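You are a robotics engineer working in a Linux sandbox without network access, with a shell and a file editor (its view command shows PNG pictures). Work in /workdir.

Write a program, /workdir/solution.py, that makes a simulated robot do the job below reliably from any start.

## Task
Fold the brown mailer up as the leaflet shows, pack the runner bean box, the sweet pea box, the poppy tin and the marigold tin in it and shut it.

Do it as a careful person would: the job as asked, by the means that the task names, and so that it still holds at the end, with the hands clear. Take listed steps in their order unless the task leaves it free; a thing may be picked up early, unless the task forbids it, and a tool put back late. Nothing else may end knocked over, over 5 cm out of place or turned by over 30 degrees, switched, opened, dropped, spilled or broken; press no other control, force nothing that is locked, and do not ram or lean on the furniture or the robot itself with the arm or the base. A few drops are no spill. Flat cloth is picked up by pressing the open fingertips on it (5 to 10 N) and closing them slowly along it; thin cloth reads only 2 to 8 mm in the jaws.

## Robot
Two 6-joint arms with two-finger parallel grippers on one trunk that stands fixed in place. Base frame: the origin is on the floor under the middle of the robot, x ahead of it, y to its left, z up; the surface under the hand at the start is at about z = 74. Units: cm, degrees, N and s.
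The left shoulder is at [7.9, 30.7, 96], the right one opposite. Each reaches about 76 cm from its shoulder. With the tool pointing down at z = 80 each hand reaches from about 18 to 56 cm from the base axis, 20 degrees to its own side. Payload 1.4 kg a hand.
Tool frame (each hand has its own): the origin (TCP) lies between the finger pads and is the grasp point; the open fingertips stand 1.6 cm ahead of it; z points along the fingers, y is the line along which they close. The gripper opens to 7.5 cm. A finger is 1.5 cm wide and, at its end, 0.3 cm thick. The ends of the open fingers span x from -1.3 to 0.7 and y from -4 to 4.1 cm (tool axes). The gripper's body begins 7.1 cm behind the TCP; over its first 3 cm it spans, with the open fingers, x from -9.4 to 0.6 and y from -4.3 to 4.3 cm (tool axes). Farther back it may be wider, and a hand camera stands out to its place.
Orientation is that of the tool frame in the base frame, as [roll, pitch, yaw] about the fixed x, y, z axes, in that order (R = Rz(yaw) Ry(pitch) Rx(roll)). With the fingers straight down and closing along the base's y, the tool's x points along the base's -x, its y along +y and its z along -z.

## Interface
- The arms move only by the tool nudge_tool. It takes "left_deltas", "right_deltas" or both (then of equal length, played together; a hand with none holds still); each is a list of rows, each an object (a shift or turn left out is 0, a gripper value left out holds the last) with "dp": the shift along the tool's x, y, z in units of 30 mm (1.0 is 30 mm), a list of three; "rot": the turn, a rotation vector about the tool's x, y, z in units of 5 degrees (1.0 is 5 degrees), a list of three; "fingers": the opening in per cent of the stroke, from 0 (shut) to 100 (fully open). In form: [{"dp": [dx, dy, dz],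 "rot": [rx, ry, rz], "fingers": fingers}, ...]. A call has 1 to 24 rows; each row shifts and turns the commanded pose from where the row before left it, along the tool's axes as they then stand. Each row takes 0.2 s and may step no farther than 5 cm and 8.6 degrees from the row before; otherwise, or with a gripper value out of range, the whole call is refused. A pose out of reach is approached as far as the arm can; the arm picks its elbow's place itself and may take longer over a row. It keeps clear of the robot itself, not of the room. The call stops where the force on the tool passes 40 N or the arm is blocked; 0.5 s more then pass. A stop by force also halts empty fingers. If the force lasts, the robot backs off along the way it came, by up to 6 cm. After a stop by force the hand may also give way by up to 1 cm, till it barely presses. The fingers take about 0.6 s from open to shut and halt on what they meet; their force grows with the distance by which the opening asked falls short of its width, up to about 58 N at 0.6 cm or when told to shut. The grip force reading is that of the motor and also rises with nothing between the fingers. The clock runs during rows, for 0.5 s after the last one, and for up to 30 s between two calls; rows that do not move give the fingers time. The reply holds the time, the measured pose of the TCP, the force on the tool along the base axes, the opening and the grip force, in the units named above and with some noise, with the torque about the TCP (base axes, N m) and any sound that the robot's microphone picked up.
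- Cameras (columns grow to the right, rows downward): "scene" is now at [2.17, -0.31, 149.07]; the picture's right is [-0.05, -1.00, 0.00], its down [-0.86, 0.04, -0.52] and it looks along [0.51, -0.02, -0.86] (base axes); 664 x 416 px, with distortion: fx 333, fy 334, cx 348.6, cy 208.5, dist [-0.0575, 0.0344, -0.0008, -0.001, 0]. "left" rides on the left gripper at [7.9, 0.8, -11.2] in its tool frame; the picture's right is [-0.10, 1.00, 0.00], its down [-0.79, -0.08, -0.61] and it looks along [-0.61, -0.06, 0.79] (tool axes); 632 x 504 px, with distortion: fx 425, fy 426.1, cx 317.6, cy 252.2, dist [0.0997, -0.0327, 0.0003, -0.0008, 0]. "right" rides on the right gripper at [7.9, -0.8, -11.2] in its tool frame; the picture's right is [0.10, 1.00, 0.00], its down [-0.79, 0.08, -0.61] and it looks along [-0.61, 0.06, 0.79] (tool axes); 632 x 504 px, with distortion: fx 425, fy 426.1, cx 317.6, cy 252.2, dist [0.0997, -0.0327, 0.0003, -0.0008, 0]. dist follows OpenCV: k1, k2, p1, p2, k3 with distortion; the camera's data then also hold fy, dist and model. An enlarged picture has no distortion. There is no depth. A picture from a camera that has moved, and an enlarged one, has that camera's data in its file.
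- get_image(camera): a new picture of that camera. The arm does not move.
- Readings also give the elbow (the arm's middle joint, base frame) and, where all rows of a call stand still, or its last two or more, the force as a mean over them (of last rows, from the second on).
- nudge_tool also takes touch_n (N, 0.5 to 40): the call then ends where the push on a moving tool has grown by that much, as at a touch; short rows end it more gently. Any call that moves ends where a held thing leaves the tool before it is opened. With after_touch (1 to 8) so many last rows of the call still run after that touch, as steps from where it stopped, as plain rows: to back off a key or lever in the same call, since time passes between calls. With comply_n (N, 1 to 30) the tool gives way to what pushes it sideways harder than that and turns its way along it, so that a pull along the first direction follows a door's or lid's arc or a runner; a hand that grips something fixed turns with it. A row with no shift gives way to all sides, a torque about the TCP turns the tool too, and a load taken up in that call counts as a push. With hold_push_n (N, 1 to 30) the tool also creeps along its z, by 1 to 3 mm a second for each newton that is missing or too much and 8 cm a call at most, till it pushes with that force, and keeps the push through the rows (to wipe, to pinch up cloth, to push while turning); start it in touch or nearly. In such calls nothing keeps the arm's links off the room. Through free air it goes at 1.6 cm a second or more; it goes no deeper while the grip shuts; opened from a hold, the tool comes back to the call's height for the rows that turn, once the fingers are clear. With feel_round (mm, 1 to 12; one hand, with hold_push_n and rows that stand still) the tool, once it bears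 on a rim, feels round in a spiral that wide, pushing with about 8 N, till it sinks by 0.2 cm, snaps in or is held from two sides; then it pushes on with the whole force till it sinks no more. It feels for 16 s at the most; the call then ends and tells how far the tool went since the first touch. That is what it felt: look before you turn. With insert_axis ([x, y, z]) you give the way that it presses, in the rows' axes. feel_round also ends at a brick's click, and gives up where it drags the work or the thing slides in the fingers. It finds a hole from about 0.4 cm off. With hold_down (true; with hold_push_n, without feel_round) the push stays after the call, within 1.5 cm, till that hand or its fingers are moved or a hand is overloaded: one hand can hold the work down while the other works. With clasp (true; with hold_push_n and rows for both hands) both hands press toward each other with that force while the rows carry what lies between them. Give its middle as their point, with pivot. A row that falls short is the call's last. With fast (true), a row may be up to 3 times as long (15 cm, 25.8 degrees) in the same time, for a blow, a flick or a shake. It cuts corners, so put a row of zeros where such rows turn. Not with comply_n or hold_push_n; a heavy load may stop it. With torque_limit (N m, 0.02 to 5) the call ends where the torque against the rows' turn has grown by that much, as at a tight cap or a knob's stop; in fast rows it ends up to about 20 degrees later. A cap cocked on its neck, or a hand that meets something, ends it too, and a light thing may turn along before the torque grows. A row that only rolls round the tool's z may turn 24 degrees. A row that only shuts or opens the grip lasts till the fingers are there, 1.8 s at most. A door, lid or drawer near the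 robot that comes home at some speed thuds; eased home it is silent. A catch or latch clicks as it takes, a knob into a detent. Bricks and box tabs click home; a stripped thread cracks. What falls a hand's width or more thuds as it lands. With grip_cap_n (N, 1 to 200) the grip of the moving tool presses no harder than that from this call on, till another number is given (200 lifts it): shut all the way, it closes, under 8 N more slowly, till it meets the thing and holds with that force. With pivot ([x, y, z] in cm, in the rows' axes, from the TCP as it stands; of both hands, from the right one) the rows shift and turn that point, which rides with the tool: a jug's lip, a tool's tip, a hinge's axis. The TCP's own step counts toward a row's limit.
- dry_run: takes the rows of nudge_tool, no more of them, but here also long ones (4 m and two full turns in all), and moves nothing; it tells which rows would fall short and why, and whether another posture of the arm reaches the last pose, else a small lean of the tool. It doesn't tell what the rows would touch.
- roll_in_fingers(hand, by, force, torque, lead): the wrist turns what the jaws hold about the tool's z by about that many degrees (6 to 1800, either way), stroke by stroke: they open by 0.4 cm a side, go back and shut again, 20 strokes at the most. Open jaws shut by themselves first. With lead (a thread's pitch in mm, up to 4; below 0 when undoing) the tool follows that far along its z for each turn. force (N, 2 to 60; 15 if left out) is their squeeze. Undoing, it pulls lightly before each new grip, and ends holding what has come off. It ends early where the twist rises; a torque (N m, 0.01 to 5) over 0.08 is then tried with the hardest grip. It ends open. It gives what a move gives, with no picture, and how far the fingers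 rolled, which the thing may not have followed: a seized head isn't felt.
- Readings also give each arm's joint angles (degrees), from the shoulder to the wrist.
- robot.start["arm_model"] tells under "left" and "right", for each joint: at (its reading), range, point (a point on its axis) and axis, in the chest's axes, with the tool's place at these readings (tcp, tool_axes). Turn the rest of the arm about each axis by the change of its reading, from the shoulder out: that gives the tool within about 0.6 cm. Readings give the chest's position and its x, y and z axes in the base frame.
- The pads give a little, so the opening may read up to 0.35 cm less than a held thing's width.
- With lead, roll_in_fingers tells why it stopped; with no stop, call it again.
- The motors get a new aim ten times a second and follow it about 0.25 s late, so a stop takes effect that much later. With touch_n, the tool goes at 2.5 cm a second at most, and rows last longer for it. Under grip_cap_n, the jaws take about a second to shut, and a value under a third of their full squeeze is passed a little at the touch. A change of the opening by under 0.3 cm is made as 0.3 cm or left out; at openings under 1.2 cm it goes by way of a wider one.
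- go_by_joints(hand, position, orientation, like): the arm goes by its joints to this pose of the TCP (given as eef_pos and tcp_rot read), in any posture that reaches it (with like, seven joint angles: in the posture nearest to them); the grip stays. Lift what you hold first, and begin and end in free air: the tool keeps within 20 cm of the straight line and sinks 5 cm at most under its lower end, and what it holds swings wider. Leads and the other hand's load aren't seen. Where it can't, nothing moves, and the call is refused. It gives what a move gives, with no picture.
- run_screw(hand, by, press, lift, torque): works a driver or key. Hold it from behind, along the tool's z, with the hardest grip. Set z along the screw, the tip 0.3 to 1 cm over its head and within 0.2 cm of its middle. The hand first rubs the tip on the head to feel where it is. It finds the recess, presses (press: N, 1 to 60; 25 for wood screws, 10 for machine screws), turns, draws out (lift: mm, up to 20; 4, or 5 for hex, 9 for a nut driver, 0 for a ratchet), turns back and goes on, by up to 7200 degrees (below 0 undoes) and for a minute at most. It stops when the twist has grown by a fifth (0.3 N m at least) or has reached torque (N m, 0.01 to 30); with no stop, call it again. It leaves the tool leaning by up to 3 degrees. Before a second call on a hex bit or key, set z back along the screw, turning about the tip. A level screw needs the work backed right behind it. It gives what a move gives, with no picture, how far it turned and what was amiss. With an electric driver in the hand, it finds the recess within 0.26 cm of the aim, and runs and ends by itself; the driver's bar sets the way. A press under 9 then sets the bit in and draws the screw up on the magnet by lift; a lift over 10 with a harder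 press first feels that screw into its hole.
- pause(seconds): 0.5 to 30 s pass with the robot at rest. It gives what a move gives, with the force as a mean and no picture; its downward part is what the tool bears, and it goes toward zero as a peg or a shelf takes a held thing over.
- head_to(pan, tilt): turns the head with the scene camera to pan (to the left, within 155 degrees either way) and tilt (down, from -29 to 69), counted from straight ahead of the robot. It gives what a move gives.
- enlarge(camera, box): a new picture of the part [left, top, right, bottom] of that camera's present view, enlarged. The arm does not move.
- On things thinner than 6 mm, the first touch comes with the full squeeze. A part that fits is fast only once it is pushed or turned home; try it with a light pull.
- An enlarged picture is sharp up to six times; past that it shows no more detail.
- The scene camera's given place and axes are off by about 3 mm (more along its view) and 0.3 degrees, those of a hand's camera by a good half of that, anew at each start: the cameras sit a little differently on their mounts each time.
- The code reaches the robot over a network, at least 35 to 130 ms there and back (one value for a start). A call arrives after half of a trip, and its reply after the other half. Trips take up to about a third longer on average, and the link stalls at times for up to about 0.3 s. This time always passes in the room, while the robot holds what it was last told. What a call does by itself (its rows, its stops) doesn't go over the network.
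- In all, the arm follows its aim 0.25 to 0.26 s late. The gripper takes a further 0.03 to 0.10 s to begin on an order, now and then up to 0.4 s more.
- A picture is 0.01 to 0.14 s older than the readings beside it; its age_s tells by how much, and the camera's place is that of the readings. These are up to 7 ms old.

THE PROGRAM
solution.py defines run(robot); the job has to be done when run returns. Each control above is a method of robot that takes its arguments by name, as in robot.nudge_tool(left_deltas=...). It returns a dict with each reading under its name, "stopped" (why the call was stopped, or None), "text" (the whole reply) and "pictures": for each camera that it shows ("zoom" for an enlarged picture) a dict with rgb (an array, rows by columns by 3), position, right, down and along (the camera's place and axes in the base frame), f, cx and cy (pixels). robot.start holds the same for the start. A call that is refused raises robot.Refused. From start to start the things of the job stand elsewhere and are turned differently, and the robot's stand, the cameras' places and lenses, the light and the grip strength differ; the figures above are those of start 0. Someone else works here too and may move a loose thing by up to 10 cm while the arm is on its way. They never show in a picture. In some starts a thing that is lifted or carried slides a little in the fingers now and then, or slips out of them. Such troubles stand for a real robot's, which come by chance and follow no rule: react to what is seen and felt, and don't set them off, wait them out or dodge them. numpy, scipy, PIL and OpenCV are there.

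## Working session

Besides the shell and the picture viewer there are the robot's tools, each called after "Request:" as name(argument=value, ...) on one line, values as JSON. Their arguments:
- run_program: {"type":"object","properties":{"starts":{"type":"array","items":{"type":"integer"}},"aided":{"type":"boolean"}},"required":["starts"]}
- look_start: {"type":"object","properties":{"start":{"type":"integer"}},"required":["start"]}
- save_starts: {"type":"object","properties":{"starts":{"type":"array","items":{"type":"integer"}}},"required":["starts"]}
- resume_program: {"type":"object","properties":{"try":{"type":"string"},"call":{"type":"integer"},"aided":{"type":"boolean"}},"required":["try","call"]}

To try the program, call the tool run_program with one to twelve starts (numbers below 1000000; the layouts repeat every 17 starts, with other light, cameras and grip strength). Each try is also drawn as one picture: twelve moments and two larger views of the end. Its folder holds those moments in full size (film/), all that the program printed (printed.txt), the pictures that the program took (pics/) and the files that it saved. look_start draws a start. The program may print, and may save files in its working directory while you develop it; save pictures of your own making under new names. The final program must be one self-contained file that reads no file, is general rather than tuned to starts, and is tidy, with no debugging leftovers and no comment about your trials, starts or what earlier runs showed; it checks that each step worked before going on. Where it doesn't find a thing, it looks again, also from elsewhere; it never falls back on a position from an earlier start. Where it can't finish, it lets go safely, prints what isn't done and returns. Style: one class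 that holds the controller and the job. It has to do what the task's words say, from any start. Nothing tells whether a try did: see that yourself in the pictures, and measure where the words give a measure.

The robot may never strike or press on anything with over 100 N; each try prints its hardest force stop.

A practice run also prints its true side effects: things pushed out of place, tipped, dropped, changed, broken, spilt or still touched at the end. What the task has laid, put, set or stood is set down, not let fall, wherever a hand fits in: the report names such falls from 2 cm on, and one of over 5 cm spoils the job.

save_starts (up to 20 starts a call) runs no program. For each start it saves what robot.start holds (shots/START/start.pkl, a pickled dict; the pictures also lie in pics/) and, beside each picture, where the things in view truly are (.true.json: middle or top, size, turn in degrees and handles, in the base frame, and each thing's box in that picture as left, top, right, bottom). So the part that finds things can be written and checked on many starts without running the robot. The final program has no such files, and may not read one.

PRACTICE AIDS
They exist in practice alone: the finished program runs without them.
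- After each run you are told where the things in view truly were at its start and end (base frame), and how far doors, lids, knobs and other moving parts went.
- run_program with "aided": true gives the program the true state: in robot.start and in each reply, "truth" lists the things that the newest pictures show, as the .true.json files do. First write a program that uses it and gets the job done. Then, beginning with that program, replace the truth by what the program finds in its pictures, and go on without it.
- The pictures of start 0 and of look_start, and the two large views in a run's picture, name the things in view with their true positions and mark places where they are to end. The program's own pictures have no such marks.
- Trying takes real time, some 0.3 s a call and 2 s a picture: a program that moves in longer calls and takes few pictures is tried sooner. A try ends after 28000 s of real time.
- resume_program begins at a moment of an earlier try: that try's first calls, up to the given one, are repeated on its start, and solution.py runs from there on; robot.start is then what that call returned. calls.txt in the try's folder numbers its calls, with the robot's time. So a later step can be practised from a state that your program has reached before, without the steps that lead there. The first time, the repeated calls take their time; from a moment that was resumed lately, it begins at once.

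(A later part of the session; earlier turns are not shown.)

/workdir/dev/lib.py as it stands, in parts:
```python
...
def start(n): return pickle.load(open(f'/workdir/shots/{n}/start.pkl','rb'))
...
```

```bash
cd /workdir && cat src/g_pack.py src/h_lid.py && cat dev/sim.py dev/stand.py && cat /tmp/show.py
```

```text
    # ----- Packing -----

    def stack_height(self, u):
        """How high a pack comes to lie at this place in the mailer."""
        return max([CARD] + [top for middle, top in self.packed.values() if abs(middle - u) < 4.4])

    def put_in(self, name):
        """Carry a pack from the table over the mailer's rim, and set it down on the lower of two stacks."""
        grasp, heading = self.plan_grasp(name, self.packs[name], True)
        hand = grasp.hand
        if self.take(name, grasp, heading):
            u, axes = min((3.3 * SIDE[hand], -3.3 * SIDE[hand]), key=self.stack_height), self.axes @ turn(Z, 90)
            point = Waypoint(self.at(u, 0.3, self.stack_height(u)) + axes @ grasp.tip, axes @ grasp.axes)
            beside = self.at(18 * SIDE[hand], -1, 3.5)
            over = np.r_[point.tip[:2], TABLE + 8]
            del self.packs[name]
            self.move({hand: [(self.aim[hand].tip + 3.2 * Z, None)]}, step=1.5, carrying=True)
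            self.set_down(grasp, self.way_to(hand, beside, point.axes) + [
                (np.r_[beside[:2], over[2]], None), (over, None), (point.tip + 1.5 * Z, None), point])
            self.move({hand: [(np.r_[self.aim[hand].tip[:2], over[2]], None)]}, step=1.5)
        self.move({hand: [(None, None, 7.5)] * 2}, grip_cap_n=200)
        self.draw_back(hand, 6)

    def place_inside(self, name):
        """Where along the mailer a pack shows through the opening; None if it is not in there."""
        picture = self.scene([self.at(0, 0, 3)], 12)
        opening = np.dstack(np.meshgrid(np.arange(-9, 9, 0.25), np.arange(-5.3, 5.3, 0.25), 6))
        shown = sample(self.pack_mask(picture, name), project(picture, self.origin + opening @ self.axes.T)) > 0.5
        self.dev_inside(name, shown, opening)
        return opening[shown, 0].mean() if shown.sum() / 16 > 4 else None

    def pack(self):
        for name, kind in PACKS.items():
            for _ in range(6):
                self.clear_table()
                self.put_in(name)
                self.look()
                if (u := self.place_inside(name)) is not None:
                    self.packed[name] = u, self.stack_height(u) + kind.size[2]
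                    self.packs.pop(name, None)
                    break
            else:
                raise Unfinished(f"the {name} would not go in")

    # ----- Shutting -----

    def square_up(self):
        """Bring the locked mailer back: turn and centre it between the hands, or else shove it in or out."""
        place, askew = self.facing_place(), wrap(-90 - turn_of(self.axes)[2])
        clasp = abs(askew) > 6 or abs(place[1] - self.origin[1]) > 1.5
        wall = np.sign(self.origin[0] - place[0])

        def approach(side):
            if clasp:
                return [Waypoint(self.at(side * u, 0, 3), self.tool(-52 * side, 12, (side, 0)), 7.5,
                                 -push * side * self.axes[:, 0]) for u, push in ((14.3, 0), (10.8, 0), (10.8, 6))]
            axes = self.tool(-60 * side, -7 * wall, (side * (wall < 0), -1))
            return [Waypoint(self.at(side * u, wall * v, 3), axes, 0) for u, v in ((16, 9.5), (8, 9.5), (8, 6.6))]

        self.go({hand: self.way_to(hand, *approach(side)[0][:3]) for hand, side in SIDE.items()})
        self.go({hand: approach(side)[1:] for hand, side in SIDE.items()}, step=1)
        self.st("clasped", *HANDS)
        self.axes = self.axes @ turn(Z, np.clip(askew, -25, 25))
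        self.origin = np.where((not clasp, clasp, False), place, self.origin)
        self.go({hand: approach(side)[::-1] for hand, side in SIDE.items()}, step=1, swing=3)
        self.st("left", *HANDS)

    def astride(self, hand, panel, u, v, angles, lean, opening, back=0.0):
        """A waypoint with a finger on each face of a panel, the hand leaning out to its own side."""
        rotation, _ = folded({**self.angles, **angles})[panel]
        inward = Y if panel == "front" else -Y
        axes = self.axes @ rotation @ turn(Z, SIDE[hand] * lean * inward[1]) @ frame(inward, SIDE[hand] * X)
        point = self.on(panel, SIDE[hand] * u, v, angles, axes, opening, off=0)
        return point._replace(tip=point.tip - back * axes[:, 2])

    def grip_card(self, hand, point, approach):
        """Come up to a panel from the given side and grip it."""
        self.go({hand: self.way_to(hand, point.tip + approach, point.axes, point.opening) + [point]})
        self.go({hand: [(None, None, 0)]})
        self.st("gripped %.2f" % self.gap(hand), hand)
        if not 0.1 < self.gap(hand) < 0.5:
            raise Interrupted("the card is not between the fingers")

    def hold_front(self, hand):
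        """Grip the front wall above the packs, and press the mailer on the table by it."""
        self.grip_card(hand, self.astride(hand, "front", 4.7, -9.7, {}, 55, 3), 5 * Z)
        self.go({hand: [self.aim[hand]._replace(push=-9 * Z)]})

    def leave_front(self, hand):
        tip, axes = self.aim[hand][:2]
        self.go({hand: [(tip, axes, 0)] * 2 + [(tip, axes, 2.5)] * 3 + [(tip + 5 * Z, axes)]})

    def crease_wing(self, hand):
        """Bend a wing in as far as the fingers have room, then pinch it flat on the lid so that it stays square."""
        name = hand + " wing"

        def wing(angle, opening=0, back=0.0):
            return self.astride(hand, name, 11.7, 17.5, {name: angle}, 60, opening, back)

        def lid(u, opening, behind, push=0.0):
            point = self.astride(hand, "lid", u, 17, {}, 63, opening)
            ahead = self.axes @ folded(self.angles)["lid"][0][:, 2]
            return point._replace(tip=point.tip + (opening / 2 - behind) * ahead,
                                  push=-push * SIDE[hand] * self.axes[:, 0])

        self.face_robot()
        first = self.angles[name]
        self.hold_front(OTHER[hand])
        if first < 55:
            self.grip_card(hand, wing(first, 5), -5 * wing(first).axes[:, 2])
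            self.angles[name] = 62
            self.go({hand: [wing(angle) for angle in range(10, 116, 15) if angle > first]}, swing=7.6)
            self.st("twisted", *HANDS)
            self.robot.pause(seconds=12)
            self.go({hand: [wing(angle) for angle in (105, 90, 75, 61)]}, swing=7.6)
            self.go({hand: [wing(61, 3), wing(61, 3, 5), lid(14.5, 4.4, 1.5)]})
        else:
            self.go({hand: self.way_to(hand, *lid(14.5, 4.4, 1.5)[:3])})
        self.st("wing free", hand)
        self.angles[name] = 96
        self.go({hand: [lid(*stage) for stage in ((11, 4.4, 1.5, 1), (8.4, 4.4, 1.5, 4), (7.5, 3.7, 0.8, 4),
                                                  (5.8, 2.8, 0.6, 2), (5.6, 1.1, 0.35), (5.6, 1.1, 0.35))]}, step=0.8)
        self.st("wing pinched %.2f" % self.gap(hand), *HANDS)
        self.robot.pause(seconds=14)
        self.go({hand: [lid(u, 3.4, 0.8) for u in (5.6, 9, 13)]}, step=1.5)
        self.leave_front(OTHER[hand])

    def crease_flap(self):
        """Bend the tuck flap in, but only so far that it will spring out against the front wall."""
        def flap(lid, angle, opening=0, back=0.0):
            return self.astride("right", "flap", 4, 24.3, {"lid": lid, "flap": angle}, 45, opening, back)

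        self.face_robot()
        angle = self.angles["flap"]
        first = flap(self.angles["lid"], angle, 5)
        self.hold_front("left")
        self.grip_card("right", first, -5 * first.axes[:, 2])
        self.angles["flap"] = 48
        self.go({"right": [flap(-a / 8, a) for a in range(15, 91, 15) if a > angle]}, swing=6)
        self.st("twisted", *HANDS)
        self.robot.pause(seconds=14)
        self.go({"right": [flap(-4, 75), flap(0, 55), flap(0, 52, 3), flap(0, 52, 3, 8)]}, swing=6)
        self.leave_front("left")

    def tuck(self):
        """One hand stands behind the back wall; the other swings the lid down by its flap.

        While the front finger bends the flap in past the rim, the rear one keeps the lid from rising.
        """
        def flap(lid, angle, opening=6.0, press=0.0, off=0.25):
            point = self.on("flap", 1.3, 25.8, {"lid": lid, "flap": angle}, self.tool(18, 27, (-1, 0)),
                            opening, press, off=off)
            return self.by_pad(point, -self.axes[:, 1])

        def top(lid, press, opening=7):
            point = self.on("lid", 1, 19.3, {"lid": lid}, self.tool(18, 8, (-1, 0)), opening, press, off=0.3)
            return self.by_pad(point, self.axes[:, 1])

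        def stop(push=0.0, u=0.9, v=6.7):
            return Waypoint(self.at(u, v, 3.5), self.tool(-58, -7), 0, -push * self.axes[:, 1])

        self.face_robot()
        start, bent = self.angles["lid"], self.angles["flap"]
        self.go({"right": self.way_to("right", stop(u=16, v=7).tip + 5 * Z, stop().axes, 0)
                 + [stop(u=11, v=7.9), stop(v=7.9), stop()],
                 "left": self.way_to("left", *flap(start, bent, off=4)[:3]) + [flap(start, bent, off=1)]})
        self.st("ready", *HANDS)
        self.angles.update(lid=91, flap=88)
        for lid, angle, opening, press, push in ((10, 62, 6, 2, 0), (30, 72, 6, 2.5, 0), (44, 80, 5.8, 3.5, 0),
                                                 (50, 90, 4.3, 5, 2)):
            if lid > start - 8:
                self.go({"left": [flap(lid, angle, opening, press)], "right": [stop(push)]}, step=1.2)
                self.st("lid %d %d" % (lid, angle), *HANDS)
        press = 6.0
        for lid in (54, 55, 56, 60, 65, 69):
            self.go({"left": [flap(lid, 112, 4.1, press)], "right": [stop(4)]}, step=1.2)
            self.st("lid %d %.1f lag %.1f" % (lid, press, self.lag("left") @ self.axes[:, 1]), "left")
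            press = np.clip(press + 1.1 * (0.4 - self.lag("left") @ self.axes[:, 1]), 3, 8.5)
        self.go({"left": [top(72, 4, 4.2), top(74, 4)], "right": [stop(2), stop()]}, step=1)
        self.st("taken", *HANDS)
        self.go({"left": [top(90, force) for force in (4, 8, 14, 18)]}, step=1)
        self.st("pressed", "left")
        self.robot.pause(seconds=6)
        self.go({"left": [top(90, 0), top(50, 0), (self.at(0, -4, 23), None)],
                 "right": [stop(v=7.9), stop(u=11, v=7.9)]}, step=1.5)
"""offline clearance checker"""
exec(open('/workdir/dev/lib.py').read())
from scipy.spatial import cKDTree, ConvexHull
def finger_pts(g):
    P=[]
    for z in np.arange(1.6,-7.1,-.4):
        x0=np.interp(-z,[-1.6,1,4,5,8],[-.8,-3,-6,-8.8,-8.8]); t=np.interp(-z,[-1.6,1,3,5,8],[.27,.85,1.5,2.4,2.4])
        for x in np.linspace(x0,.6,int((.6-x0)/.5)+2):
            for y in (0,t):
                P+= [(x,g/2+y,z),(x,-g/2-y,z)]
    return np.array(P)
def boxpts(lo,hi,d=.7):
    A=[np.linspace(a,b,int((b-a)/d)+2) for a,b in zip(lo,hi)]; G=np.stack(np.meshgrid(*A),-1).reshape(-1,3)
    return G[np.any((G==lo)|(G==hi),axis=1)]
BODY=np.vstack([boxpts(vec(-9.4,-4.3,-9.5),vec(.6,4.3,-7.1)),[(-4.4+2.9*cos(a),2.9*sin(a),z) for a in range(0,360,20) for z in np.arange(-17,-9,.8)],boxpts(vec(-9,-1.6,-11.5),vec(-7,1.6,-9))])
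CAM=np.vstack([boxpts(vec(7.1,-2,-13.9),vec(10.3,2,-10.7)),boxpts(vec(-1.5,-.6,-13),vec(7.5,.6,-12))])
def capsule(a,b,r):
    d=unit(b-a); e=unit(np.cross(d,vec(.3,.5,.8))); f=np.cross(d,e)
    return np.array([a+(b-a)*t+r*(e*cos(k)+f*sin(k)) for t in np.linspace(0,1,int(np.linalg.norm(b-a)/1.5)+2) for k in range(0,360,30)])
def hand_parts(j,h,w,g,guess=None):
    tcp=w[0]-w[1]@TIP; q,m=j.inverse(h,tcp,w[1],guess); _,_,pts,ax=j.forward(h,q)
    W=tcp+w[1]@vec(-4.4,0,-16.6); a5=unit(pts[4]-W)
    parts={'finger':tcp+finger_pts(g)@w[1].T,'body':tcp+BODY@w[1].T,'cam':tcp+CAM@w[1].T,
      'wrist':np.vstack([capsule(W+a5*3,W+a5*9,3.3),capsule(pts[3],W,3.3)]),'fore':capsule(pts[2],pts[3],4)}
    return parts,q,m
def panel_dist(j,angles,P):
    out={}; L=(P-j.origin)@j.axes
    for n,(R,t) in folded(angles).items():
        p=(L-t)@R; C=PANELS[n].corners; a=C; b=np.roll(C,-1,0); e=b-a
        rel=p[:,None,:2]-a; s=np.clip((rel*e).sum(-1)/(e*e).sum(-1),0,1); d=np.linalg.norm(rel-s[...,None]*e,axis=-1).min(1)
        ins=(e[:,0]*rel[...,1]-e[:,1]*rel[...,0]>=0).all(1); d[ins]=0
        dist=np.hypot(d,p[:,2]).min()-.14
        near=ins&(np.abs(p[:,2])<3)
        if dist<.2 and near.any() and p[near,2].min()<0<p[near,2].max(): dist=-min(-p[near,2].min(),p[near,2].max())-.14
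        out[n]=dist
    return out
def short(n): return ''.join(w[0] for w in n.split()) if ' ' in n else n
def check(j,ways,angles,tag='',lim=1.0,quiet=False):
    """ways: {hand:(tip,R,gap)}"""
    msg=[]; allp={}
    for h,w in ways.items():
        parts,q,m=hand_parts(j,h,w,w[2] or 0); allp[h]=np.vstack(list(parts.values()))
        s='%s q%s m%.0f'%(h[0],q.round().astype(int),m)
        for k,P in parts.items():
            s+=''.join(' %s/%s %.1f'%(k,short(n),d) for n,d in panel_dist(j,angles,P).items() if d<lim)
            if k!='finger' and P[:,2].min()<TABLE+lim: s+=' %s/table %.1f'%(k,P[:,2].min()-TABLE)
            dp=np.hypot(np.maximum(P[:,0]-15.4,0),np.maximum(np.abs(P[:,2]-85)-5.5,0)).min()
            if dp<2.5: s+=' %s/plate %.1f'%(k,dp)
        msg.append(s)
    if len(allp)==2: msg.append('hands %.1f'%cKDTree(allp['left']).query(allp['right'])[0].min())
    if not quiet: print(tag,' | '.join(msg))
def draw(j,ways,angles,eye=(-1,-.6,.6),s=11,size=520):
    a=-unit(vec(*eye)); r=unit(np.cross(a,Z+1e-3*X)); d=np.cross(a,r); c=j.at(0,0,8); items=[]
    im=np.full((size,size,3),255,np.uint8); px=lambda P:(np.c_[(P-c)@r,(P-c)@d]*s+size/2).astype(np.int32)
    for n,(R,t) in folded(angles).items():
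        P=j.origin+(PANELS[n].corners@R[:,:2].T+t)@j.axes.T; sh=.55+.45*abs((j.axes@R[:,2])@unit(vec(-.4,.3,.8)))
        items.append(((P.mean(0)-c)@a+(50 if P[:,2].max()<74.5 else 0),px(P),(int(110*sh),int(170*sh),int(215*sh))))
    for h,w in ways.items():
        parts,q,m=hand_parts(j,h,w,w[2] or 0); y=(parts['finger']-w[0])@w[1][:,1]; n=len(y)
        for P in (parts['finger'][0::2],parts['finger'][1::2],parts['body'][:len(boxpts(vec(-9.4,-4.3,-9.5),vec(.6,4.3,-7.1)))],parts['body'][-200:],parts['cam'][:120],parts['cam'][-60:],parts['wrist'],parts['fore']):
            items.append(((P.mean(0)-c)@a,cv2.convexHull(px(P))[:,0],(150,110,110) if h=='left' else (110,150,110)))
    for _,p,col in sorted(items,key=lambda i:-i[0]):
        o=im.copy(); cv2.fillPoly(o,[p],col); im=cv2.addWeighted(o,.8,im,.2,0); cv2.polylines(im,[p],True,(0,0,0),1)
    return im
def sheet(ims,cols=3):
    while len(ims)%cols: ims.append(ims[0]*0)
    cv2.imwrite('/workdir/pics/a.png',np.vstack([np.hstack(ims[i:i+cols]) for i in range(0,len(ims),cols)]))
def job(x,y,yaw):
    j=MailerJob(Fake(start(0))); j.origin=vec(x,y,TABLE); j.axes=turn(Z,yaw); return j
def audit(j,fn,ignore=(),lim=.6,skip=()):
    """run fn with moves only checked: prints worst clearance per go call"""
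    import types,inspect
    class R:
        def __getattr__(s,k): return lambda **kw: j.reply
    j.robot=R(); j.st=lambda *a,**k:None; j.snap=j.st; j.log=j.st; j.save=j.st
    Q={}; seen={}
    def move(ways,step=4.0,swing=8.0,**o):
        line=[f.lineno for f in inspect.stack() if f.function not in('move','go')][0]
        rows=j.rows_through(ways,max(step,2.5),swing); worst={}
        def note(k,v,i):
            if k not in worst or v<worst[k][0]: worst[k]=(v,i)
        n=len(next(iter(rows.values())))
        for i in range(n):
            P={}
            for h in HANDS:
                if h in rows:
                    r=rows[h][i]; j.aim[h]=r if r.opening is not None else r._replace(opening=j.aim[h].opening)
                    (tcp,ax),q=j.order_for(h,r.tip,r.axes,np.zeros(3),Q.get(h,vec(0,40,90,30,90,0))); Q[h]=q; j.command[h]=(tcp,ax)
                r=j.aim[h]; ax=j.command[h][1]
                parts,q,m=hand_parts(j,h,(r.tip,ax),r.opening or 0,Q.get(h)); P[h]=np.vstack(list(parts.values()))
                if h not in rows: continue
                if m<5: note(h[0]+' margin',m,i)
                if q[2]<45: note(h[0]+' elbow',q[2],i)
                for k,p in parts.items():
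                    for nme,d in panel_dist(j,j.angles,p).items():
                        if d<lim and not(k=='finger' and any(g in nme for g in ignore)) and not any(g in nme for g in skip): note('%s %s/%s'%(h[0],k,short(nme)),d,i)
                    if p[:,2].min()<TABLE+(lim if k!='finger' else -.2): note('%s %s/table'%(h[0],k),p[:,2].min()-TABLE,i)
                    dp=np.hypot(np.maximum(p[:,0]-15.4,0),np.maximum(np.abs(p[:,2]-85)-5.5,0)).min()
                    if dp<3: note('%s %s/plate'%(h[0],k),dp,i)
            d=cKDTree(P['left']).query(P['right'],distance_upper_bound=7)[0].min()
            if d<6: note("hands",d,i) #',d,i)
        worst={k:v for k,v in worst.items() if v[0]<seen.get(k,99)-.3}; seen.update({k:v[0] for k,v in worst.items()})
        if worst: print('  >',src.split('\n')[line-1].strip()[:45],'|',', '.join('%s %.1f@%d/%d'%(k,v,i+1,n) for k,(v,i) in worst.items()))
        return True
    j.move=move; j.joints=lambda h,pose=None: j.inverse(h,*(pose or j.command[h]),Q.get(h))[0]
    for h in HANDS:
        if j.aim[h].opening is None: j.aim[h]=j.aim[h]._replace(opening=0)
    fn()
def layout(s):
    """job with the true layout of a start"""
    import json
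    st_=start(s); j=MailerJob(Fake(st_)); p=st_['pictures']['scene']
    T={t['name']:t for t in json.load(open(glob.glob(f'/workdir/shots/{s}/pics/*scene*.true.json')[0]))['things']}
    lf={0:77,1:78,2:68,3:67.5,4:67.5,5:74,6:78,7:73,8:73,9:68,10:67,11:83,12:62,13:57.5,14:73,15:67.5,16:72}
    x0=[27,28,18,9.5,18,24,28,23,23,18,17,33,12,8,23,18,22][s]; y0=[-62,-47,-67,-56,-52,-52,-62,-66,-63,-61,-52,-67,-51,-52,-68,-52,-52][s]
    rect=lambda a,b,c,d: np.array([(a,c),(b,c),(b,d),(a,d)],float)
    j.top=rect(max(x0,18.5),x0+70,y0,y0+119); j.leaflet=rect(x0+50,x0+67,y0+35,y0+84); j.middle=(y0+59.5)/2
    for k in PACKS:
        if k in T: j.packs[k]=Pack(vec(*T[k]['centre'][:2],TABLE),turn(Z,T[k]['yaw']),vec(*PACKS[k].size))
    if s==11: j.packs['runner bean box']=Pack(vec(73.7,17.8,TABLE),turn(Z,-89),vec(8.5,5.2,2))
    m=T['brown mailer']; j.origin=vec(*m['centre'][:2],TABLE); j.axes=turn(Z,m['yaw']); return j
def board_audit(j,fn,foot,lim=2.5):
    """worst distance of the arms from a board leaning 25 deg whose foot is at x=foot, and from the stand"""
    import inspect
    class R:
        def __getattr__(s,k): return lambda **kw: j.reply
    j.robot=R(); j.st=lambda *a,**k:None; j.sl=j.st; j.log=j.st; j.look=j.st; j.face_robot=j.st
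    Q={}
    def move(ways,step=4.0,swing=8.0,**o):
        line=[f.lineno for f in inspect.stack() if f.function not in('move','go')][0]
        rows=j.rows_through(ways,max(step,2.5),swing); worst={}
        for h in rows:
            for i,r in enumerate(rows[h]):
                j.aim[h]=r if r.opening is not None else r._replace(opening=j.aim[h].opening)
                j.command[h],Q[h]=j.order_for(h,r.tip,r.axes,np.zeros(3),Q.get(h,vec(0,40,90,30,90,0)))
                c,rad=j.arm_balls(h,Q[h],j.aim[h].opening or 0)
                lo,hi=j.chain[h]['range'].T
                for k,d in (('board',((foot-c[:,0])*cos(25)+(c[:,2]-TABLE)*sin(25)-rad).min()),('stand',(np.hypot(np.maximum(c[:,0]-STAND_FRONT,0),np.maximum(np.abs(c[:,2]-85)-5.5,0))-rad).min()),('margin',min((Q[h]-lo).min(),(hi-Q[h]).min())-2.5)):
                    if d<lim and d<worst.get((h,k),(9,))[0]: worst[h,k]=d,i+1,len(rows[h])
        if worst: print('  >',src.split('\n')[line-1].strip()[:70],'|',', '.join('%s %s %.1f@%d/%d'%(h[0],k,*v) for (h,k),v in worst.items()))
        return True
    j.move=move; j.joints=lambda h,pose=None: j.inverse(h,*(pose or j.command[h]),Q.get(h))[0]
    for h in HANDS:
        if j.aim[h].opening is None: j.aim[h]=j.aim[h]._replace(opening=0)
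    fn()
"""least distance of the commanded poses from the stand: stand.py x y yaw"""
import sys; A=[float(a) for a in sys.argv[1:]]; sys.argv=sys.argv[:1]
exec(open('/workdir/dev/sim.py').read())
import inspect
def stand_audit(j,fn,lim=5.5):
    class R:
        def __getattr__(s,k): return lambda **kw: j.reply
    j.robot=R(); j.st=lambda *a,**k:None; j.sl=j.st; j.log=j.st; j.look=j.st; j.face_robot=j.st; j.dev_route=j.st
    Q={}; seen={}
    def move(ways,step=4.0,swing=8.0,**o):
        fr=[f for f in inspect.stack() if f.function not in('move','go')][0]
        rows=j.rows_through(ways,max(step,2.5),swing)
        for h in rows:
            for i,r in enumerate(rows[h]):
                j.aim[h]=r if r.opening is not None else r._replace(opening=j.aim[h].opening)
                j.command[h],Q[h]=j.order_for(h,r.tip,r.axes,r.push,Q.get(h,EASY_POSTURE))
                tcp,ax=j.command[h]
                for k,P in (('cam',CAM),('body',BODY)):
                    p=tcp+P@ax.T; d=np.hypot(np.maximum(p[:,0]-15.4,0),np.maximum(np.abs(p[:,2]-85)-5.5,0)).min()
                    key=(fr.function,h[0],k)
                    if d<seen.get(key,(lim,))[0]: seen[key]=(round(d,1),round(Q[h][2]),src.split('\n')[fr.lineno-1].strip()[8:50])
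        return True
    j.move=move; j.joints=lambda h,pose=None: j.inverse(h,*(pose or j.command[h]),Q.get(h))[0]
    j.lag=lambda h:np.zeros(3); j.gap=lambda h:.3 if 'grip_card' in [f.function for f in inspect.stack()[:3]] else 1.; j.clicks=2
    for h in HANDS:
        if j.aim[h].opening is None: j.aim[h]=j.aim[h]._replace(opening=0)
    fn()
    for k,v in seen.items(): print('  ',*k,*v)
def at(name):
    j=ck('096_start115/'+name); j.origin=vec(A[0],A[1],TABLE); j.axes=turn(Z,A[2]); return j
if __name__=='__main__':
    for name,fn in (('walls',lambda:j.fold_ears('right')),('walls',lambda:j.fold_ears('left')),('ears',lambda:j.lock_side('right')),('side1',lambda:j.lock_side('left')),
                ('side1',lambda:j.press_side('right')),('side2',lambda:j.crease_wing('left')),('side2',lambda:j.crease_wing('right')),('side2',lambda:j.crease_flap()),('side2',lambda:j.tuck()),('side2',lambda:j.square_up())):
        j=at(name); stand_audit(j,fn)
def run(robot):
    print(robot.start['text'][:1500])
```

```bash
cd /workdir && sed -n 1,70p src/b_motion.py && cat src/z_dev.py dev/x1.py dev/e39.py dev/e35.py && sed -n 205,275p runs/095_start116/calls.txt | cut -c1-220; cat runs/095_start116/printed.txt
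```

```text
class MailerJob:
    """The controller of the two arms, and the job."""

    def __init__(self, robot):
        self.robot = robot
        self.reply = robot.start
        self.chain, self.camera_seat = {}, {}
        for hand in HANDS:
            model = robot.start["arm_model"][hand]
            chest = np.array(robot.start["chest position"])
            self.chain[hand] = dict(
                at=np.array(model["at"])[JOINTS], range=np.array(model["range"])[JOINTS],
                point=np.array(model["point"])[JOINTS] + chest,
                axis=np.array([unit(model["axis"][j]) for j in JOINTS]),
                tcp=model["tcp"] + chest,
                axes=Rotation.from_matrix(np.transpose(model["tool_axes"])).as_matrix())
            tcp, axes = self.reading(hand)
            position, view = camera_pose(robot.start["pictures"][hand])
            self.camera_seat[hand] = axes.T @ (position - tcp), axes.T @ view
        self.lens = {hand: robot.start["pictures"][hand] for hand in HANDS}
        self.errors = {hand: ERROR_MEAN.copy() for hand in HANDS}
        self.command = {hand: self.reading(hand) for hand in HANDS}
        self.aim = {hand: Waypoint(*self.tip(hand)) for hand in HANDS}
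        self.astray = False  # whether a cut move has left the commanded poses unknown
        self.clicks = 0
        self.scene_fix = np.zeros(3), np.eye(3)
        self.origin, self.axes, self.angles = None, None, dict.fromkeys(PANELS, 0.0)
        self.seen = None  # the mailer's state at the last look
        self.locked = []  # the hands on whose sides the walls are locked
        self.overview, self.top, self.leaflet = None, None, None
        self.middle = 0.0  # y of the place where the work is done
        self.packs = {}  # those on the table
        self.packed = {}  # those in the mailer: u of the middle, w of the top
        self.failed_grasps = []  # waypoints, since a pack was last held

    # ----- Kinematics -----

    def forward(self, hand, angles):
        """TCP, tool axes, and the joints' points and axes, by the nominal model."""
        chain = self.chain[hand]
        rotation, shift = np.eye(3), np.zeros(3)
        points, axes = [], []
        for point, axis, angle in zip(chain["point"], chain["axis"], angles - chain["at"]):
            points.append(rotation @ point + shift)
            axes.append(rotation @ axis)
            rotation = rotation @ turn(axis, angle)
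            shift = points[-1] - rotation @ point
        return (rotation @ chain["tcp"] + shift, rotation @ chain["axes"],
                np.array(points), np.array(axes))

    def inverse(self, hand, tcp, axes, guess=None):
        """Joint angles for a pose, and by how many degrees they stay within their ranges."""
        chain = self.chain[hand]
        angles = EASY_POSTURE if guess is None else guess
        for _ in range(40):
            now, now_axes, points, joint_axes = self.forward(hand, angles)
            miss = np.r_[tcp - now, 15 * cv2.Rodrigues(axes @ now_axes.T)[0].ravel()]
            if np.linalg.norm(miss) < 0.01:
                low, high = chain["range"].T
                return angles, min(np.min(angles - low), np.min(high - angles))
            jacobian = np.vstack([np.cross(joint_axes, now - points).T, 15 * joint_axes.T])
            step = np.degrees(np.linalg.solve(jacobian.T @ jacobian + (0.3 + miss @ miss) * np.eye(6),
                                              jacobian.T @ miss))
            angles = angles + step * min(1, 25 / np.abs(step).max())
            angles[2] = max(angles[2], 1)
        return angles, -10 * np.linalg.norm(miss)

    def gravity_torques(self, hand, angles):
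        tcp, axes, points, joint_axes = self.forward(hand, angles)
        centres = np.vstack([points[0], (points[1:4] + points[2:5]) / 2,
    # ----- development only -----
    calls = 0
    clicks = 0
    astray = False
    shots = 0
    truth = None
    def log(self, *a):
        with open('log.txt', 'a') as f: print('[%.0f/%d]' % (self.reply['time'], getattr(self.robot, 'n', 0)), *a, file=f)
    def dev_set(self, **k): self.__dict__.update(k)
    def dev_route(self, hand, spread, best, least, ends):
        if least > 3: self.log('route', hand, round(spread), len(best), round(least, 1), np.round(ends, 1))
    def dev_inside(self, name, shown, opening):
        t = (self.truth or {}).get(name)
        self.log('in', name, 'area %.1f u %.1f' % (shown.sum() / 16, opening[shown, 0].sum() / max(shown.sum(), 1)), *(['true', (self.axes.T @ (t['centre'] - self.origin)).round(1), t['yaw'], t['tilt']] if t else []))
    def dev_look(self, picture, guesses, loose, found, misfit):
        import pickle
        ab = lambda k: ''.join(w[0] for w in k.split()) if ' ' in k else k
        self.shots += 1; d = dict(pic=picture, guesses=[tuple(g) for g in guesses], found=tuple(found), top=self.top, leaflet=self.leaflet, locked=list(self.locked)); err = ''
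        if 'brown mailer' in (self.truth or {}):
            m = self.truth['brown mailer']; n = self.robot.n; A = self.truth_angles(n); d.update(truth=m, angles=A)
            e = found.axes.T @ (found.origin - m['centre'])
            err = '| err %.1f %.1f/%.0f ' % (*e[:2], wrap(turn_of(found.axes)[2] - m['yaw'])) + ' '.join('%s:%.0f' % (ab(k), a) for k, a in A.items() if abs(a - found.angles[k]) > 5) + (' tilt %s' % m['tilt'] if m['tilt'] else '')
        pickle.dump(d, open('view%02d.pkl' % self.shots, 'wb'))
        skip = [h + ' ' + p for h in self.locked for p in LOCKED_SIDE]
        self.log('LOOK%d' % self.shots, '%.1f %.1f/%.0f' % (*found.origin[:2], turn_of(found.axes)[2]), ' '.join('%s:%.0f' % (ab(k), a) for k, a in found.angles.items() if abs(a) > 5 and k not in skip), 'mis %.3f' % misfit, err)
    def trace(self, deltas):
        self.note(self.reply)
        extra=[l[:110] for l in self.reply['text'].split('\n') if not l.startswith(('time','left_','right_','chest','head','left joints','right joints')) and 'as much as was asked' not in l and 'stops so far' not in l and 'heard: click' not in l]
        if extra: self.log('!!', extra); open('stops.txt','a').write('call %d\n%s\n%s\n' % (self.robot.n, self.reply['text'], {h: (a.tip, a.axes[:,2], a.push) for h, a in self.aim.items()}))
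    def note(self, r):
        if self.truth is None: self.truth = {}
        for t in r.get('truth', []): self.truth[t['name'].replace('brown mailer ', '')] = dict(t, when=self.robot.n)
    def true_angles(self):
        return {''.join(w[0] for w in k.split()): round(t['now']) for k, t in self.truth.items() if 'now' in t and abs(t['now']) > 1.5 and t['when'] >= self.robot.n - 1 and not (k.split()[0] in self.locked and 'wing' not in k) and not (self.locked and k in ('front wall', 'back wall'))}
    def show(self, tag, *hands):
        m = self.truth.get('brown mailer', {})
        self.log(tag, *['%s uvw %s lag %s' % (h[0], (self.axes.T @ (self.tip(h)[0] - self.origin)).round(1), (self.axes.T @ self.lag(h)).round(1)) for h in hands], str(self.true_angles()).replace("'", ''), self.where())
    def st(self, tag, *hands):
        self.log(tag,str(self.true_angles()).replace("'",'').replace(': ',':').replace(', ',' '),*['%s(%.1f %.1f %.1f) F(%.0f %.0f %.0f)'%(h[0],*(self.axes.T@(self.tip(h)[0]-self.origin)),*(self.axes.T@self.reply[h+'_ft_force'])) for h in hands],self.where())
    def sl(self, tag, h):
        A=self.truth_angles(); self.log(tag,'gap %.2f grip %.0f'%(self.gap(h),self.reply[h+'_gripper_force']),'o%.1f t%.1f i%.1f f%.0f b%.0f'%tuple(A.get(k,-1) for k in (h+' outer',h+' top',h+' inner','front','back')),'(%.1f %.1f %.1f) Fz %.0f'%(*(self.axes.T@(self.tip(h)[0]-self.origin)),self.reply[h+'_ft_force'][2]),'CLICK'*self.clicks)
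    def sync(self):
        m=self.truth['brown mailer']; self.origin=vec(*m['centre'][:2],TABLE); self.axes=turn(Z,m['yaw']); self.angles=self.truth_angles()
    def truth_angles(self, since=0):
        N={'front wall':'front','back wall':'back','tuck flap':'flap'}
        return {N.get(k,k).replace('lid wing','wing').replace('wall top','top').replace(' wall',''):t['now'] for k,t in self.truth.items() if 'now' in t and t['when'] >= since}
    def where(self):
        if 'brown mailer' not in self.truth: return ''
        m = self.truth['brown mailer']; d = self.axes.T @ (m['centre'] - self.origin)
        return 'box %.1f %.1f %.1f/%.0f%s' % (*d, wrap(m['yaw'] - turn_of(self.axes)[2]), ' tilt %s' % m['tilt'] if m['tilt'] else '')
    def snap(self, name, where=(0, 3, 3), r=16):
        if isinstance(where, str):
            p = self.hand_view(where)
        else:
            p = self.scene([self.at(*where)], r)
        self.shots += 1; cv2.imwrite('s%02d_%s.png' % (self.shots, name), p['rgb'][:, :, ::-1]); return p
    def save(self, name):
        import pickle, os
        d = {k: v for k, v in self.__dict__.items() if k != 'robot'}; d['aim'] = {h: tuple(a) for h, a in self.aim.items()}; d['packs'] = {k: tuple(p) for k, p in self.packs.items()}; d['seen'] = tuple(self.seen)
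        pickle.dump((d, self.robot.n), open(name + '.ck', 'wb')); self.log('CHECKPOINT', name, os.path.basename(os.getcwd()), 'call', self.robot.n)
    @classmethod
    def load(cls, robot, path):
        import pickle
        d, n = pickle.load(open('/workdir/runs/' + path + '.ck', 'rb')); j = cls.__new__(cls); j.__dict__.update(d); j.robot = Spy(robot, j); j.robot.n = n; j.aim = {h: Waypoint(*a) for h, a in j.aim.items()}; j.packs = {k: Pack(*p) for k, p in d.get('packs', {}).items()}; j.seen = State(*d['seen']) if 'seen' in d else None; return j
    @classmethod
    def fresh(cls, robot):
        j = cls(robot); j.robot = Spy(robot, j); j.note(robot.start); return j

class Spy:
    def __init__(s, r, j): s.r = r; s.n = 0; s.j = j; s.start = r.start; s.Refused = r.Refused
    def __getattr__(s, k):
        def f(**kw):
            out = getattr(s.r, k)(**kw); s.n += 1; s.j.note(out); return out
        return f
np.set_printoptions(precision=2, suppress=True, linewidth=220)
STAGES='prep clear walls ears side1 side2 pack crease shut'.split()
def lean(toward,deg,x): return frame(-Z*cos(deg)+toward*sin(deg),x)
def uvw(j,h): return j.axes.T@(j.tip(h)[0]-j.origin)
def guarded(f):
    def run(robot):
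        import traceback
        try: f(robot)
        except Exception as e:
            open('log.txt','a').write(traceback.format_exc()); print('FAILED',repr(e))
        cv2.imwrite('end.png',robot.enlarge(camera='scene',box=[170,60,520,330])['pictures']['zoom']['rgb'][:,:,::-1])
    return run
def chain(j,after=None,until=None):
    S=dict(zip(STAGES,j.steps().values()))
    for n in STAGES[STAGES.index(after)+1 if after else 0:STAGES.index(until)+1 if until else None]:
        S[n](); j.save(n)
@guarded
def run(robot):
    chain(MailerJob.fresh(robot),until='side2')
@guarded
def run(robot):
    chain(MailerJob.fresh(robot))
205 497.1 s nudge_tool
206 501.1 s nudge_tool
207 501.9 s go_by_joints
208 502.7 s go_by_joints
209 502.8 s enlarge
210 516.0 s nudge_tool
211 520.2 s nudge_tool
212 521.0 s nudge_tool
213 525.4 s nudge_tool
214 525.4 s enlarge
215 532.9 s nudge_tool
216 534.1 s nudge_tool
217 535.0 s nudge_tool
218 537.8 s nudge_tool
219 539.8 s nudge_tool
220 541.4 s nudge_tool
221 543.9 s nudge_tool
222 545.7 s nudge_tool
223 548.5 s nudge_tool
224 550.1 s nudge_tool
225 554.3 s nudge_tool
226 556.5 s nudge_tool
227 557.9 s nudge_tool
228 559.6 s nudge_tool
229 561.0 s nudge_tool
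230 564.0 s nudge_tool
231 569.5 s nudge_tool
232 570.9 s nudge_tool
233 571.6 s go_by_joints
234 572.4 s go_by_joints
235 572.5 s enlarge
236 583.3 s nudge_tool
237 584.4 s nudge_tool
238 585.4 s nudge_tool
239 588.8 s nudge_tool
240 589.9 s nudge_tool
241 591.1 s nudge_tool
242 592.1 s nudge_tool
243 593.2 s nudge_tool
244 594.2 s nudge_tool
245 596.1 s nudge_tool
246 597.3 s nudge_tool
247 598.2 s nudge_tool
248 600.0 s nudge_tool
249 601.5 s nudge_tool
250 602.5 s nudge_tool
251 603.9 s nudge_tool
252 605.0 s nudge_tool
253 606.7 s nudge_tool
254 607.6 s nudge_tool
255 609.8 s nudge_tool
256 611.0 s nudge_tool
257 612.8 s nudge_tool
258 618.2 s nudge_tool
259 619.6 s nudge_tool
260 620.4 s go_by_joints
261 621.2 s go_by_joints
262 621.2 s enlarge
263 630.6 s nudge_tool
264 634.7 s nudge_tool
265 635.6 s nudge_tool
266 640.2 s nudge_tool
267 640.3 s enlarge
268 641.3 s enlarge
269 641.5 s enlarge
270 641.7 s enlarge
271 641.9 s enlarge
272 644.9 s nudge_tool
273 644.9 s get_image
274 647.9 s nudge_tool
275 650.2 s nudge_tool
Looking again: a move was cut short.
The mailer is folded, packed and shut.
```

```bash
cd /workdir && cp /tmp/show.py solution.py && ls runs/095_start116 runs/095_start116/film && ls runs/095_start116/pics | wc -l
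```

```text
runs/095_start116:
calls.txt
film
film.png
pics
printed.txt
solution.py

runs/095_start116/film:
00_0s.png
01_26s.png
02_58s.png
03_82s.png
04_121s.png
05_169s.png
06_290s.png
07_434s.png
08_618s.png
09_725s.png
10_859s.png
11_971s.png
168
```

Request:
resume_program(try="095_start116", call=230)

```text
start 116: the program ran to its end; ended at 564 s after 0 calls; force stops 1, the hardest at 40 N; side effects: none; picture: runs/098_start116/film.png
truly, at the start (base frame, cm): brown mailer middle [41.6, -19.6, 74.1], turned 13.0 degrees; runner bean box middle [59.2, 8.7, 75.0], turned -46.0 degrees; brown mailer inside top [41.5, -19.2, 74.3], turned 13.0 degrees; sweet pea box middle [47.4, 26.3, 74.9], turned 68.0 degrees; poppy tin middle [43.5, -49.5, 74.8], turned 111.0 degrees; marigold tin middle [37.0, -38.8, 74.8], turned -14.0 degrees; brown mailer left front ear middle [31.5, -30.5, 74.1], turned to -0.0 degrees (shut 90.0, open 0.0); brown mailer front wall middle [43.5, -27.9, 74.1], turned to 0.0 degrees (shut 90.0, open 0.0); brown mailer left outer wall middle [28.9, -22.5, 74.1], turned to -0.0 degrees (shut 90.0, open 0.0); brown mailer left wall top middle [25.8, -23.2, 74.1], turned to -0.0 degrees (shut 90.0, open 0.0); brown mailer left inner wall middle [22.7, -23.9, 74.1], turned to -0.0 degrees (shut 90.0, open 0.0); brown mailer left back ear middle [27.8, -14.1, 74.1], turned to 0.0 degrees (shut 90.0, open 0.0); brown mailer right front ear middle [55.4, -25.2, 74.1], turned to -0.0 degrees (shut 90.0, open 0.0); brown mailer back wall middle [39.7, -11.3, 74.1], turned to -0.0 degrees (shut 90.0, open 0.0); brown mailer right outer wall middle [54.3, -16.8, 74.1], turned to -0.0 degrees (shut 90.0, open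 0.0); brown mailer right wall top middle [57.5, -16.1, 74.1], turned to 0.0 degrees (shut 90.0, open 0.0)
truly, at the end (base frame, cm): brown mailer middle [40.5, -5.0, 74.1], turned -87.0 degrees; runner bean box middle [53.9, 40.8, 75.0], turned 13.0 degrees; brown mailer inside top [40.9, -5.0, 74.3], turned -87.0 degrees; sweet pea box middle [40.2, 39.1, 74.9], turned 15.0 degrees; poppy tin middle [43.5, -49.5, 74.8], turned 111.0 degrees; marigold tin middle [30.4, -54.6, 74.8], turned -46.0 degrees; brown mailer left inner wall middle [39.8, 6.0, 80.6], turned to 49.1 degrees (shut 90.0, open 0.0); brown mailer front wall middle [34.7, -5.3, 77.0], turned to 88.7 degrees (shut 90.0, open 0.0); brown mailer left wall top middle [39.7, 8.6, 79.0], turned to 53.8 degrees (shut 90.0, open 0.0); brown mailer left front ear middle [36.7, 4.6, 77.0], turned to 89.4 degrees (shut 90.0, open 0.0); brown mailer right wall top middle [41.0, -14.8, 80.0], turned to 83.1 degrees (shut 90.0, open 0.0); brown mailer right front ear middle [37.8, -14.9, 77.0], turned to 89.5 degrees (shut 90.0, open 0.0); brown mailer left lid wing middle [45.8, 6.4, 85.5], turned to 0.8 degrees (shut 90.0, open 0.0); brown mailer right inner wall middle [41.0, -14.4, 77.2], turned to 96.1 degrees (shut 90.0, open 0.0); brown mailer left outer wall middle [39.8, 6.9, 76.4], turned to 51.0 degrees (shut 90.0, open 0.0); brown mailer right outer wall middle [41.0, -15.1, 77.1], turned to 89.5 degrees (shut 90.0, open 0.0)
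truly, parts that move: brown mailer left front ear turns from 90 (shut) to 0 (open) degrees: -0 at the start, -14.5 to 172 on the way, 89.4 at the end; brown mailer front wall turns from 90 (shut) to 0 (open) degrees: 0 at the start, 0 to 143.2 on the way, 88.7 at the end; brown mailer left outer wall turns from 90 (shut) to 0 (open) degrees: -0 at the start, -0 to 90.5 on the way, 51 at the end; brown mailer left wall top turns from 90 (shut) to 0 (open) degrees: -0 at the start, -0 to 99 on the way, 53.8 at the end; brown mailer left inner wall turns from 90 (shut) to 0 (open) degrees: -0 at the start, -0 to 93.4 on the way, 49.1 at the end; brown mailer left back ear turns from 90 (shut) to 0 (open) degrees: 0 at the start, -21 to 154.9 on the way, 89.4 at the end; brown mailer right front ear turns from 90 (shut) to 0 (open) degrees: -0 at the start, -11.9 to 167.5 on the way, 89.5 at the end; brown mailer back wall turns from 90 (shut) to 0 (open) degrees: -0 at the start, -0 to 145.2 on the way, 88 at the end
time: 564.0
left_eef_pos: [36.32, 4.26, 86.0]
left_tcp_rot: [-178.9, 21.1, -175.8]
left_ft_force: [-0.3, -1.1, -3.3]
left_moment: [-0.05, -0.09, 0.03]
left_finger_gap: 7.5
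left_gripper_force: 0.0
left_joint angles: [42.0, 24.6, 0.0, 102.0, 37.7, 104.3, 44.0]
left_elbow: [15.6, 21.3, 120.0]
right_eef_pos: [35.22, -8.2, 84.3]
right_tcp_rot: [146.8, 21.0, 170.7]
right_ft_force: [2.3, 1.1, -1.9]
right_moment: [-0.02, -0.07, -0.03]
right_finger_gap: 0.0
right_gripper_force: 0.0
right_joint angles: [25.8, 10.8, 0.0, 135.5, -1.9, 74.1, 33.9]
right_elbow: [12.2, -26.99, 121.92]
left joints allow a turn about the tool's z of: [170.0, -70.0]
right joints allow a turn about the tool's z of: [80.0, -160.0]
chest position: [0.0, -0.0, 96.01]
chest axes: [[1.0, 0.0, 0.0], [0.0, 1.0, 0.0], [0.0, 0.0, 1.0]]
head pan, tilt: [0.1, 62.0]
stops so far: 1, the hardest at 40 N
```

Request:
resume_program(try="095_start116", call=229)

```text
start 116: the program ran to its end; ended at 561 s after 0 calls; force stops 1, the hardest at 40 N; side effects: seed mailer left side is still touched; seed mailer left inner is still touched; picture: runs/099_start116/film.png
truly, at the start (base frame, cm): brown mailer middle [41.6, -19.6, 74.1], turned 13.0 degrees; runner bean box middle [59.2, 8.7, 75.0], turned -46.0 degrees; brown mailer inside top [41.5, -19.2, 74.3], turned 13.0 degrees; sweet pea box middle [47.4, 26.3, 74.9], turned 68.0 degrees; poppy tin middle [43.5, -49.5, 74.8], turned 111.0 degrees; marigold tin middle [37.0, -38.8, 74.8], turned -14.0 degrees; brown mailer left front ear middle [31.5, -30.5, 74.1], turned to -0.0 degrees (shut 90.0, open 0.0); brown mailer front wall middle [43.5, -27.9, 74.1], turned to 0.0 degrees (shut 90.0, open 0.0); brown mailer left outer wall middle [28.9, -22.5, 74.1], turned to -0.0 degrees (shut 90.0, open 0.0); brown mailer left wall top middle [25.8, -23.2, 74.1], turned to -0.0 degrees (shut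 90.0, open 0.0); brown mailer left inner wall middle [22.7, -23.9, 74.1], turned to -0.0 degrees (shut 90.0, open 0.0); brown mailer left back ear middle [27.8, -14.1, 74.1], turned to 0.0 degrees (shut 90.0, open 0.0); brown mailer right front ear middle [55.4, -25.2, 74.1], turned to -0.0 degrees (shut 90.0, open 0.0); brown mailer back wall middle [39.7, -11.3, 74.1], turned to -0.0 degrees (shut 90.0, open 0.0); brown mailer right outer wall middle [54.3, -16.8, 74.1], turned to -0.0 degrees (shut 90.0, open 0.0); brown mailer right wall top middle [57.5, -16.1, 74.1], turned to 0.0 degrees (shut 90.0, open 0.0)
truly, at the end (base frame, cm): brown mailer middle [41.1, -4.0, 74.2], turned -87.0 degrees; runner bean box middle [53.9, 40.8, 75.0], turned 13.0 degrees; brown mailer inside top [41.5, -3.9, 74.3], turned -87.0 degrees; sweet pea box middle [40.2, 39.1, 74.9], turned 15.0 degrees; marigold tin middle [30.4, -54.6, 74.8], turned -46.0 degrees; brown mailer left inner wall middle [40.7, 4.8, 77.4], turned to 91.6 degrees (shut 90.0, open 0.0); brown mailer left outer wall middle [40.6, 6.2, 77.1], turned to 88.7 degrees (shut 90.0, open 0.0); brown mailer left wall top middle [40.6, 5.9, 80.1], turned to 73.5 degrees (shut 90.0, open 0.0); brown mailer front wall middle [35.4, -4.2, 77.0], turned to 88.7 degrees (shut 90.0, open 0.0); brown mailer back wall middle [46.8, -3.7, 77.1], turned to 88.1 degrees (shut 90.0, open 0.0); brown mailer right inner wall middle [41.5, -13.3, 77.2], turned to 96.1 degrees (shut 90.0, open 0.0); brown mailer right outer wall middle [41.5, -14.0, 77.1], turned to 89.5 degrees (shut 90.0, open 0.0); brown mailer right wall top middle [41.5, -13.7, 80.0], turned to 83.1 degrees (shut 90.0, open 0.0); brown mailer left lid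 wing middle [46.7, 7.4, 85.5], turned to 0.8 degrees (shut 90.0, open 0.0); brown mailer lid middle [47.2, -3.7, 85.4], turned to -0.7 degrees (shut 90.0, open 0.0); brown mailer right lid wing middle [47.7, -14.7, 85.5], turned to 0.2 degrees (shut 90.0, open 0.0)
truly, parts that move: brown mailer left front ear turns from 90 (shut) to 0 (open) degrees: -0 at the start, -14.5 to 172 on the way, 89.4 at the end; brown mailer front wall turns from 90 (shut) to 0 (open) degrees: 0 at the start, 0 to 143.2 on the way, 88.7 at the end; brown mailer left outer wall turns from 90 (shut) to 0 (open) degrees: -0 at the start, -0 to 90.5 on the way, 88.7 at the end; brown mailer left wall top turns from 90 (shut) to 0 (open) degrees: -0 at the start, -0 to 99 on the way, 73.5 at the end; brown mailer left inner wall turns from 90 (shut) to 0 (open) degrees: -0 at the start, -0 to 93.4 on the way, 91.6 at the end; brown mailer left back ear turns from 90 (shut) to 0 (open) degrees: 0 at the start, -21 to 154.9 on the way, 89.4 at the end; brown mailer right front ear turns from 90 (shut) to 0 (open) degrees: -0 at the start, -11.9 to 167.5 on the way, 89.5 at the end; brown mailer back wall turns from 90 (shut) to 0 (open) degrees: -0 at the start, -0 to 145.2 on the way, 88.1 at the end
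time: 561.0
left_eef_pos: [39.72, 4.57, 77.12]
left_tcp_rot: [-179.4, 21.9, -175.3]
left_ft_force: [0.2, -1.0, -0.7]
left_moment: [0.03, -0.01, 0.0]
left_finger_gap: 2.29
left_gripper_force: 2.7
left_joint angles: [38.8, 38.5, 0.0, 102.7, 22.1, 104.5, 41.3]
left_elbow: [20.4, 18.4, 116.7]
right_eef_pos: [38.83, -3.28, 77.35]
right_tcp_rot: [143.5, 21.8, 170.2]
right_ft_force: [0.2, -0.5, -0.6]
right_moment: [0.05, -0.06, 0.03]
right_finger_gap: 0.0
right_gripper_force: 0.0
right_joint angles: [29.5, 32.7, 0.0, 127.8, -19.7, 74.3, 37.6]
right_elbow: [20.1, -21.99, 118.22]
left joints allow a turn about the tool's z of: [30.0, -70.0]
chest position: [0.0, -0.0, 96.01]
chest axes: [[1.0, 0.0, 0.0], [0.0, 1.0, 0.0], [0.0, 0.0, 1.0]]
head pan, tilt: [0.1, 62.0]
stops so far: 1, the hardest at 40 N
stopped in row 2 (right hand): the force on the tool passed its limit at 40 N (the readings are from after the stop); the commanded pose is now the measured one
```

```bash
cd /workdir && cat > /tmp/show2.py <<'E'
def run(robot):
    print([l for l in robot.start['text'].split('\n') if l.startswith(('left_eef','right_eef','left_ft','right_ft','left_finger','left_grip','right_joint','stop'))])
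E
cp /tmp/show2.py solution.py; grep -h -E "gap [0-9]\.[0-9] gap|pinned|over " runs/096_start116/log.txt | head -20
```

```text
[197/135] front over {lfe:-11 fw:140 rfe:-11 bw:7} r(-3.1 -3.4 1.9) F(-1 -8 15) box 0.2 0.1 0.1/-0
[208/138] back over {lfe:-14 fw:143 lbe:-3 rfe:-14 bw:139} l(-2.9 1.6 4.2) F(-3 8 7) r(-3.1 -3.1 1.8) F(0 -6 14) box 0.2 0.2 0.1/-0
[316/159] pinned {lfe:-7 fw:81 lbe:-10 rfe:-7 bw:83} l(-2.5 -2.9 0.3) F(-6 -4 25) box -0.1 0.2 0.1/1
[384/174] pinned {lfe:-7 fw:73 rfe:106 bw:72 rbe:88} r(2.7 -1.7 0.2) F(2 -1 19) box -0.1 0.1 0.1/0
[441/190] pinned {lfe:46 fw:76 lbe:91 rfe:102 bw:70 rbe:88} r(2.7 -3.6 0.2) F(3 -1 21) box -0.1 0.1 0.1/0
[484/201] pinned {lfe:94 fw:77 lbe:91 rfe:102 bw:70 rbe:88} l(0.2 -1.4 0.2) F(-6 -4 25) box -0.2 0.3 0.1/0
[520/217] over {lfe:94 fw:87 lbe:91 rfe:101 bw:87 row:90 rwt:80 rbe:90 riw:39} r(9.7 -0.4 3.8) F(0 0 3) box -0.1 0.2 0.1/-1
[521/218] gap 4.6 gap 4.60 grip 2 o90.4 t95.8 i37.9 f87 b87 (7.8 -0.5 2.8) Fz 5 
[523/219] gap 3.2 gap 3.21 grip 1 o90.4 t98.4 i55.1 f87 b87 (8.5 -0.4 1.6) Fz 4 
[526/221] gap 2.3 gap 2.24 grip 4 o89.8 t83.8 i81.2 f86 b86 (8.8 -0.3 1.5) Fz 8 
[575/243] pinned {lfe:94 lbe:91} r(-0.2 -2.0 0.1) F(4 -3 24) box -0.2 0.2 0.1/-0
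[597/252] over {lfe:94 low:90 lwt:98 liw:27 lbe:91} l(-10.0 -0.4 3.6) F(-1 -0 3) box -0.2 0.2 0.1/-0
[598/253] gap 4.6 gap 4.42 grip 3 o89.2 t98.3 i37.8 f88 b88 (-8.0 -0.3 2.9) Fz 3 
[599/254] gap 3.2 gap 3.30 grip 1 o90.4 t98.7 i55.4 f88 b88 (-8.6 -0.4 1.7) Fz 1 
[602/256] gap 2.3 gap 2.31 grip 2 o89.1 t82.8 i83.4 f88 b88 (-9.1 -0.4 1.2) Fz 4 
```

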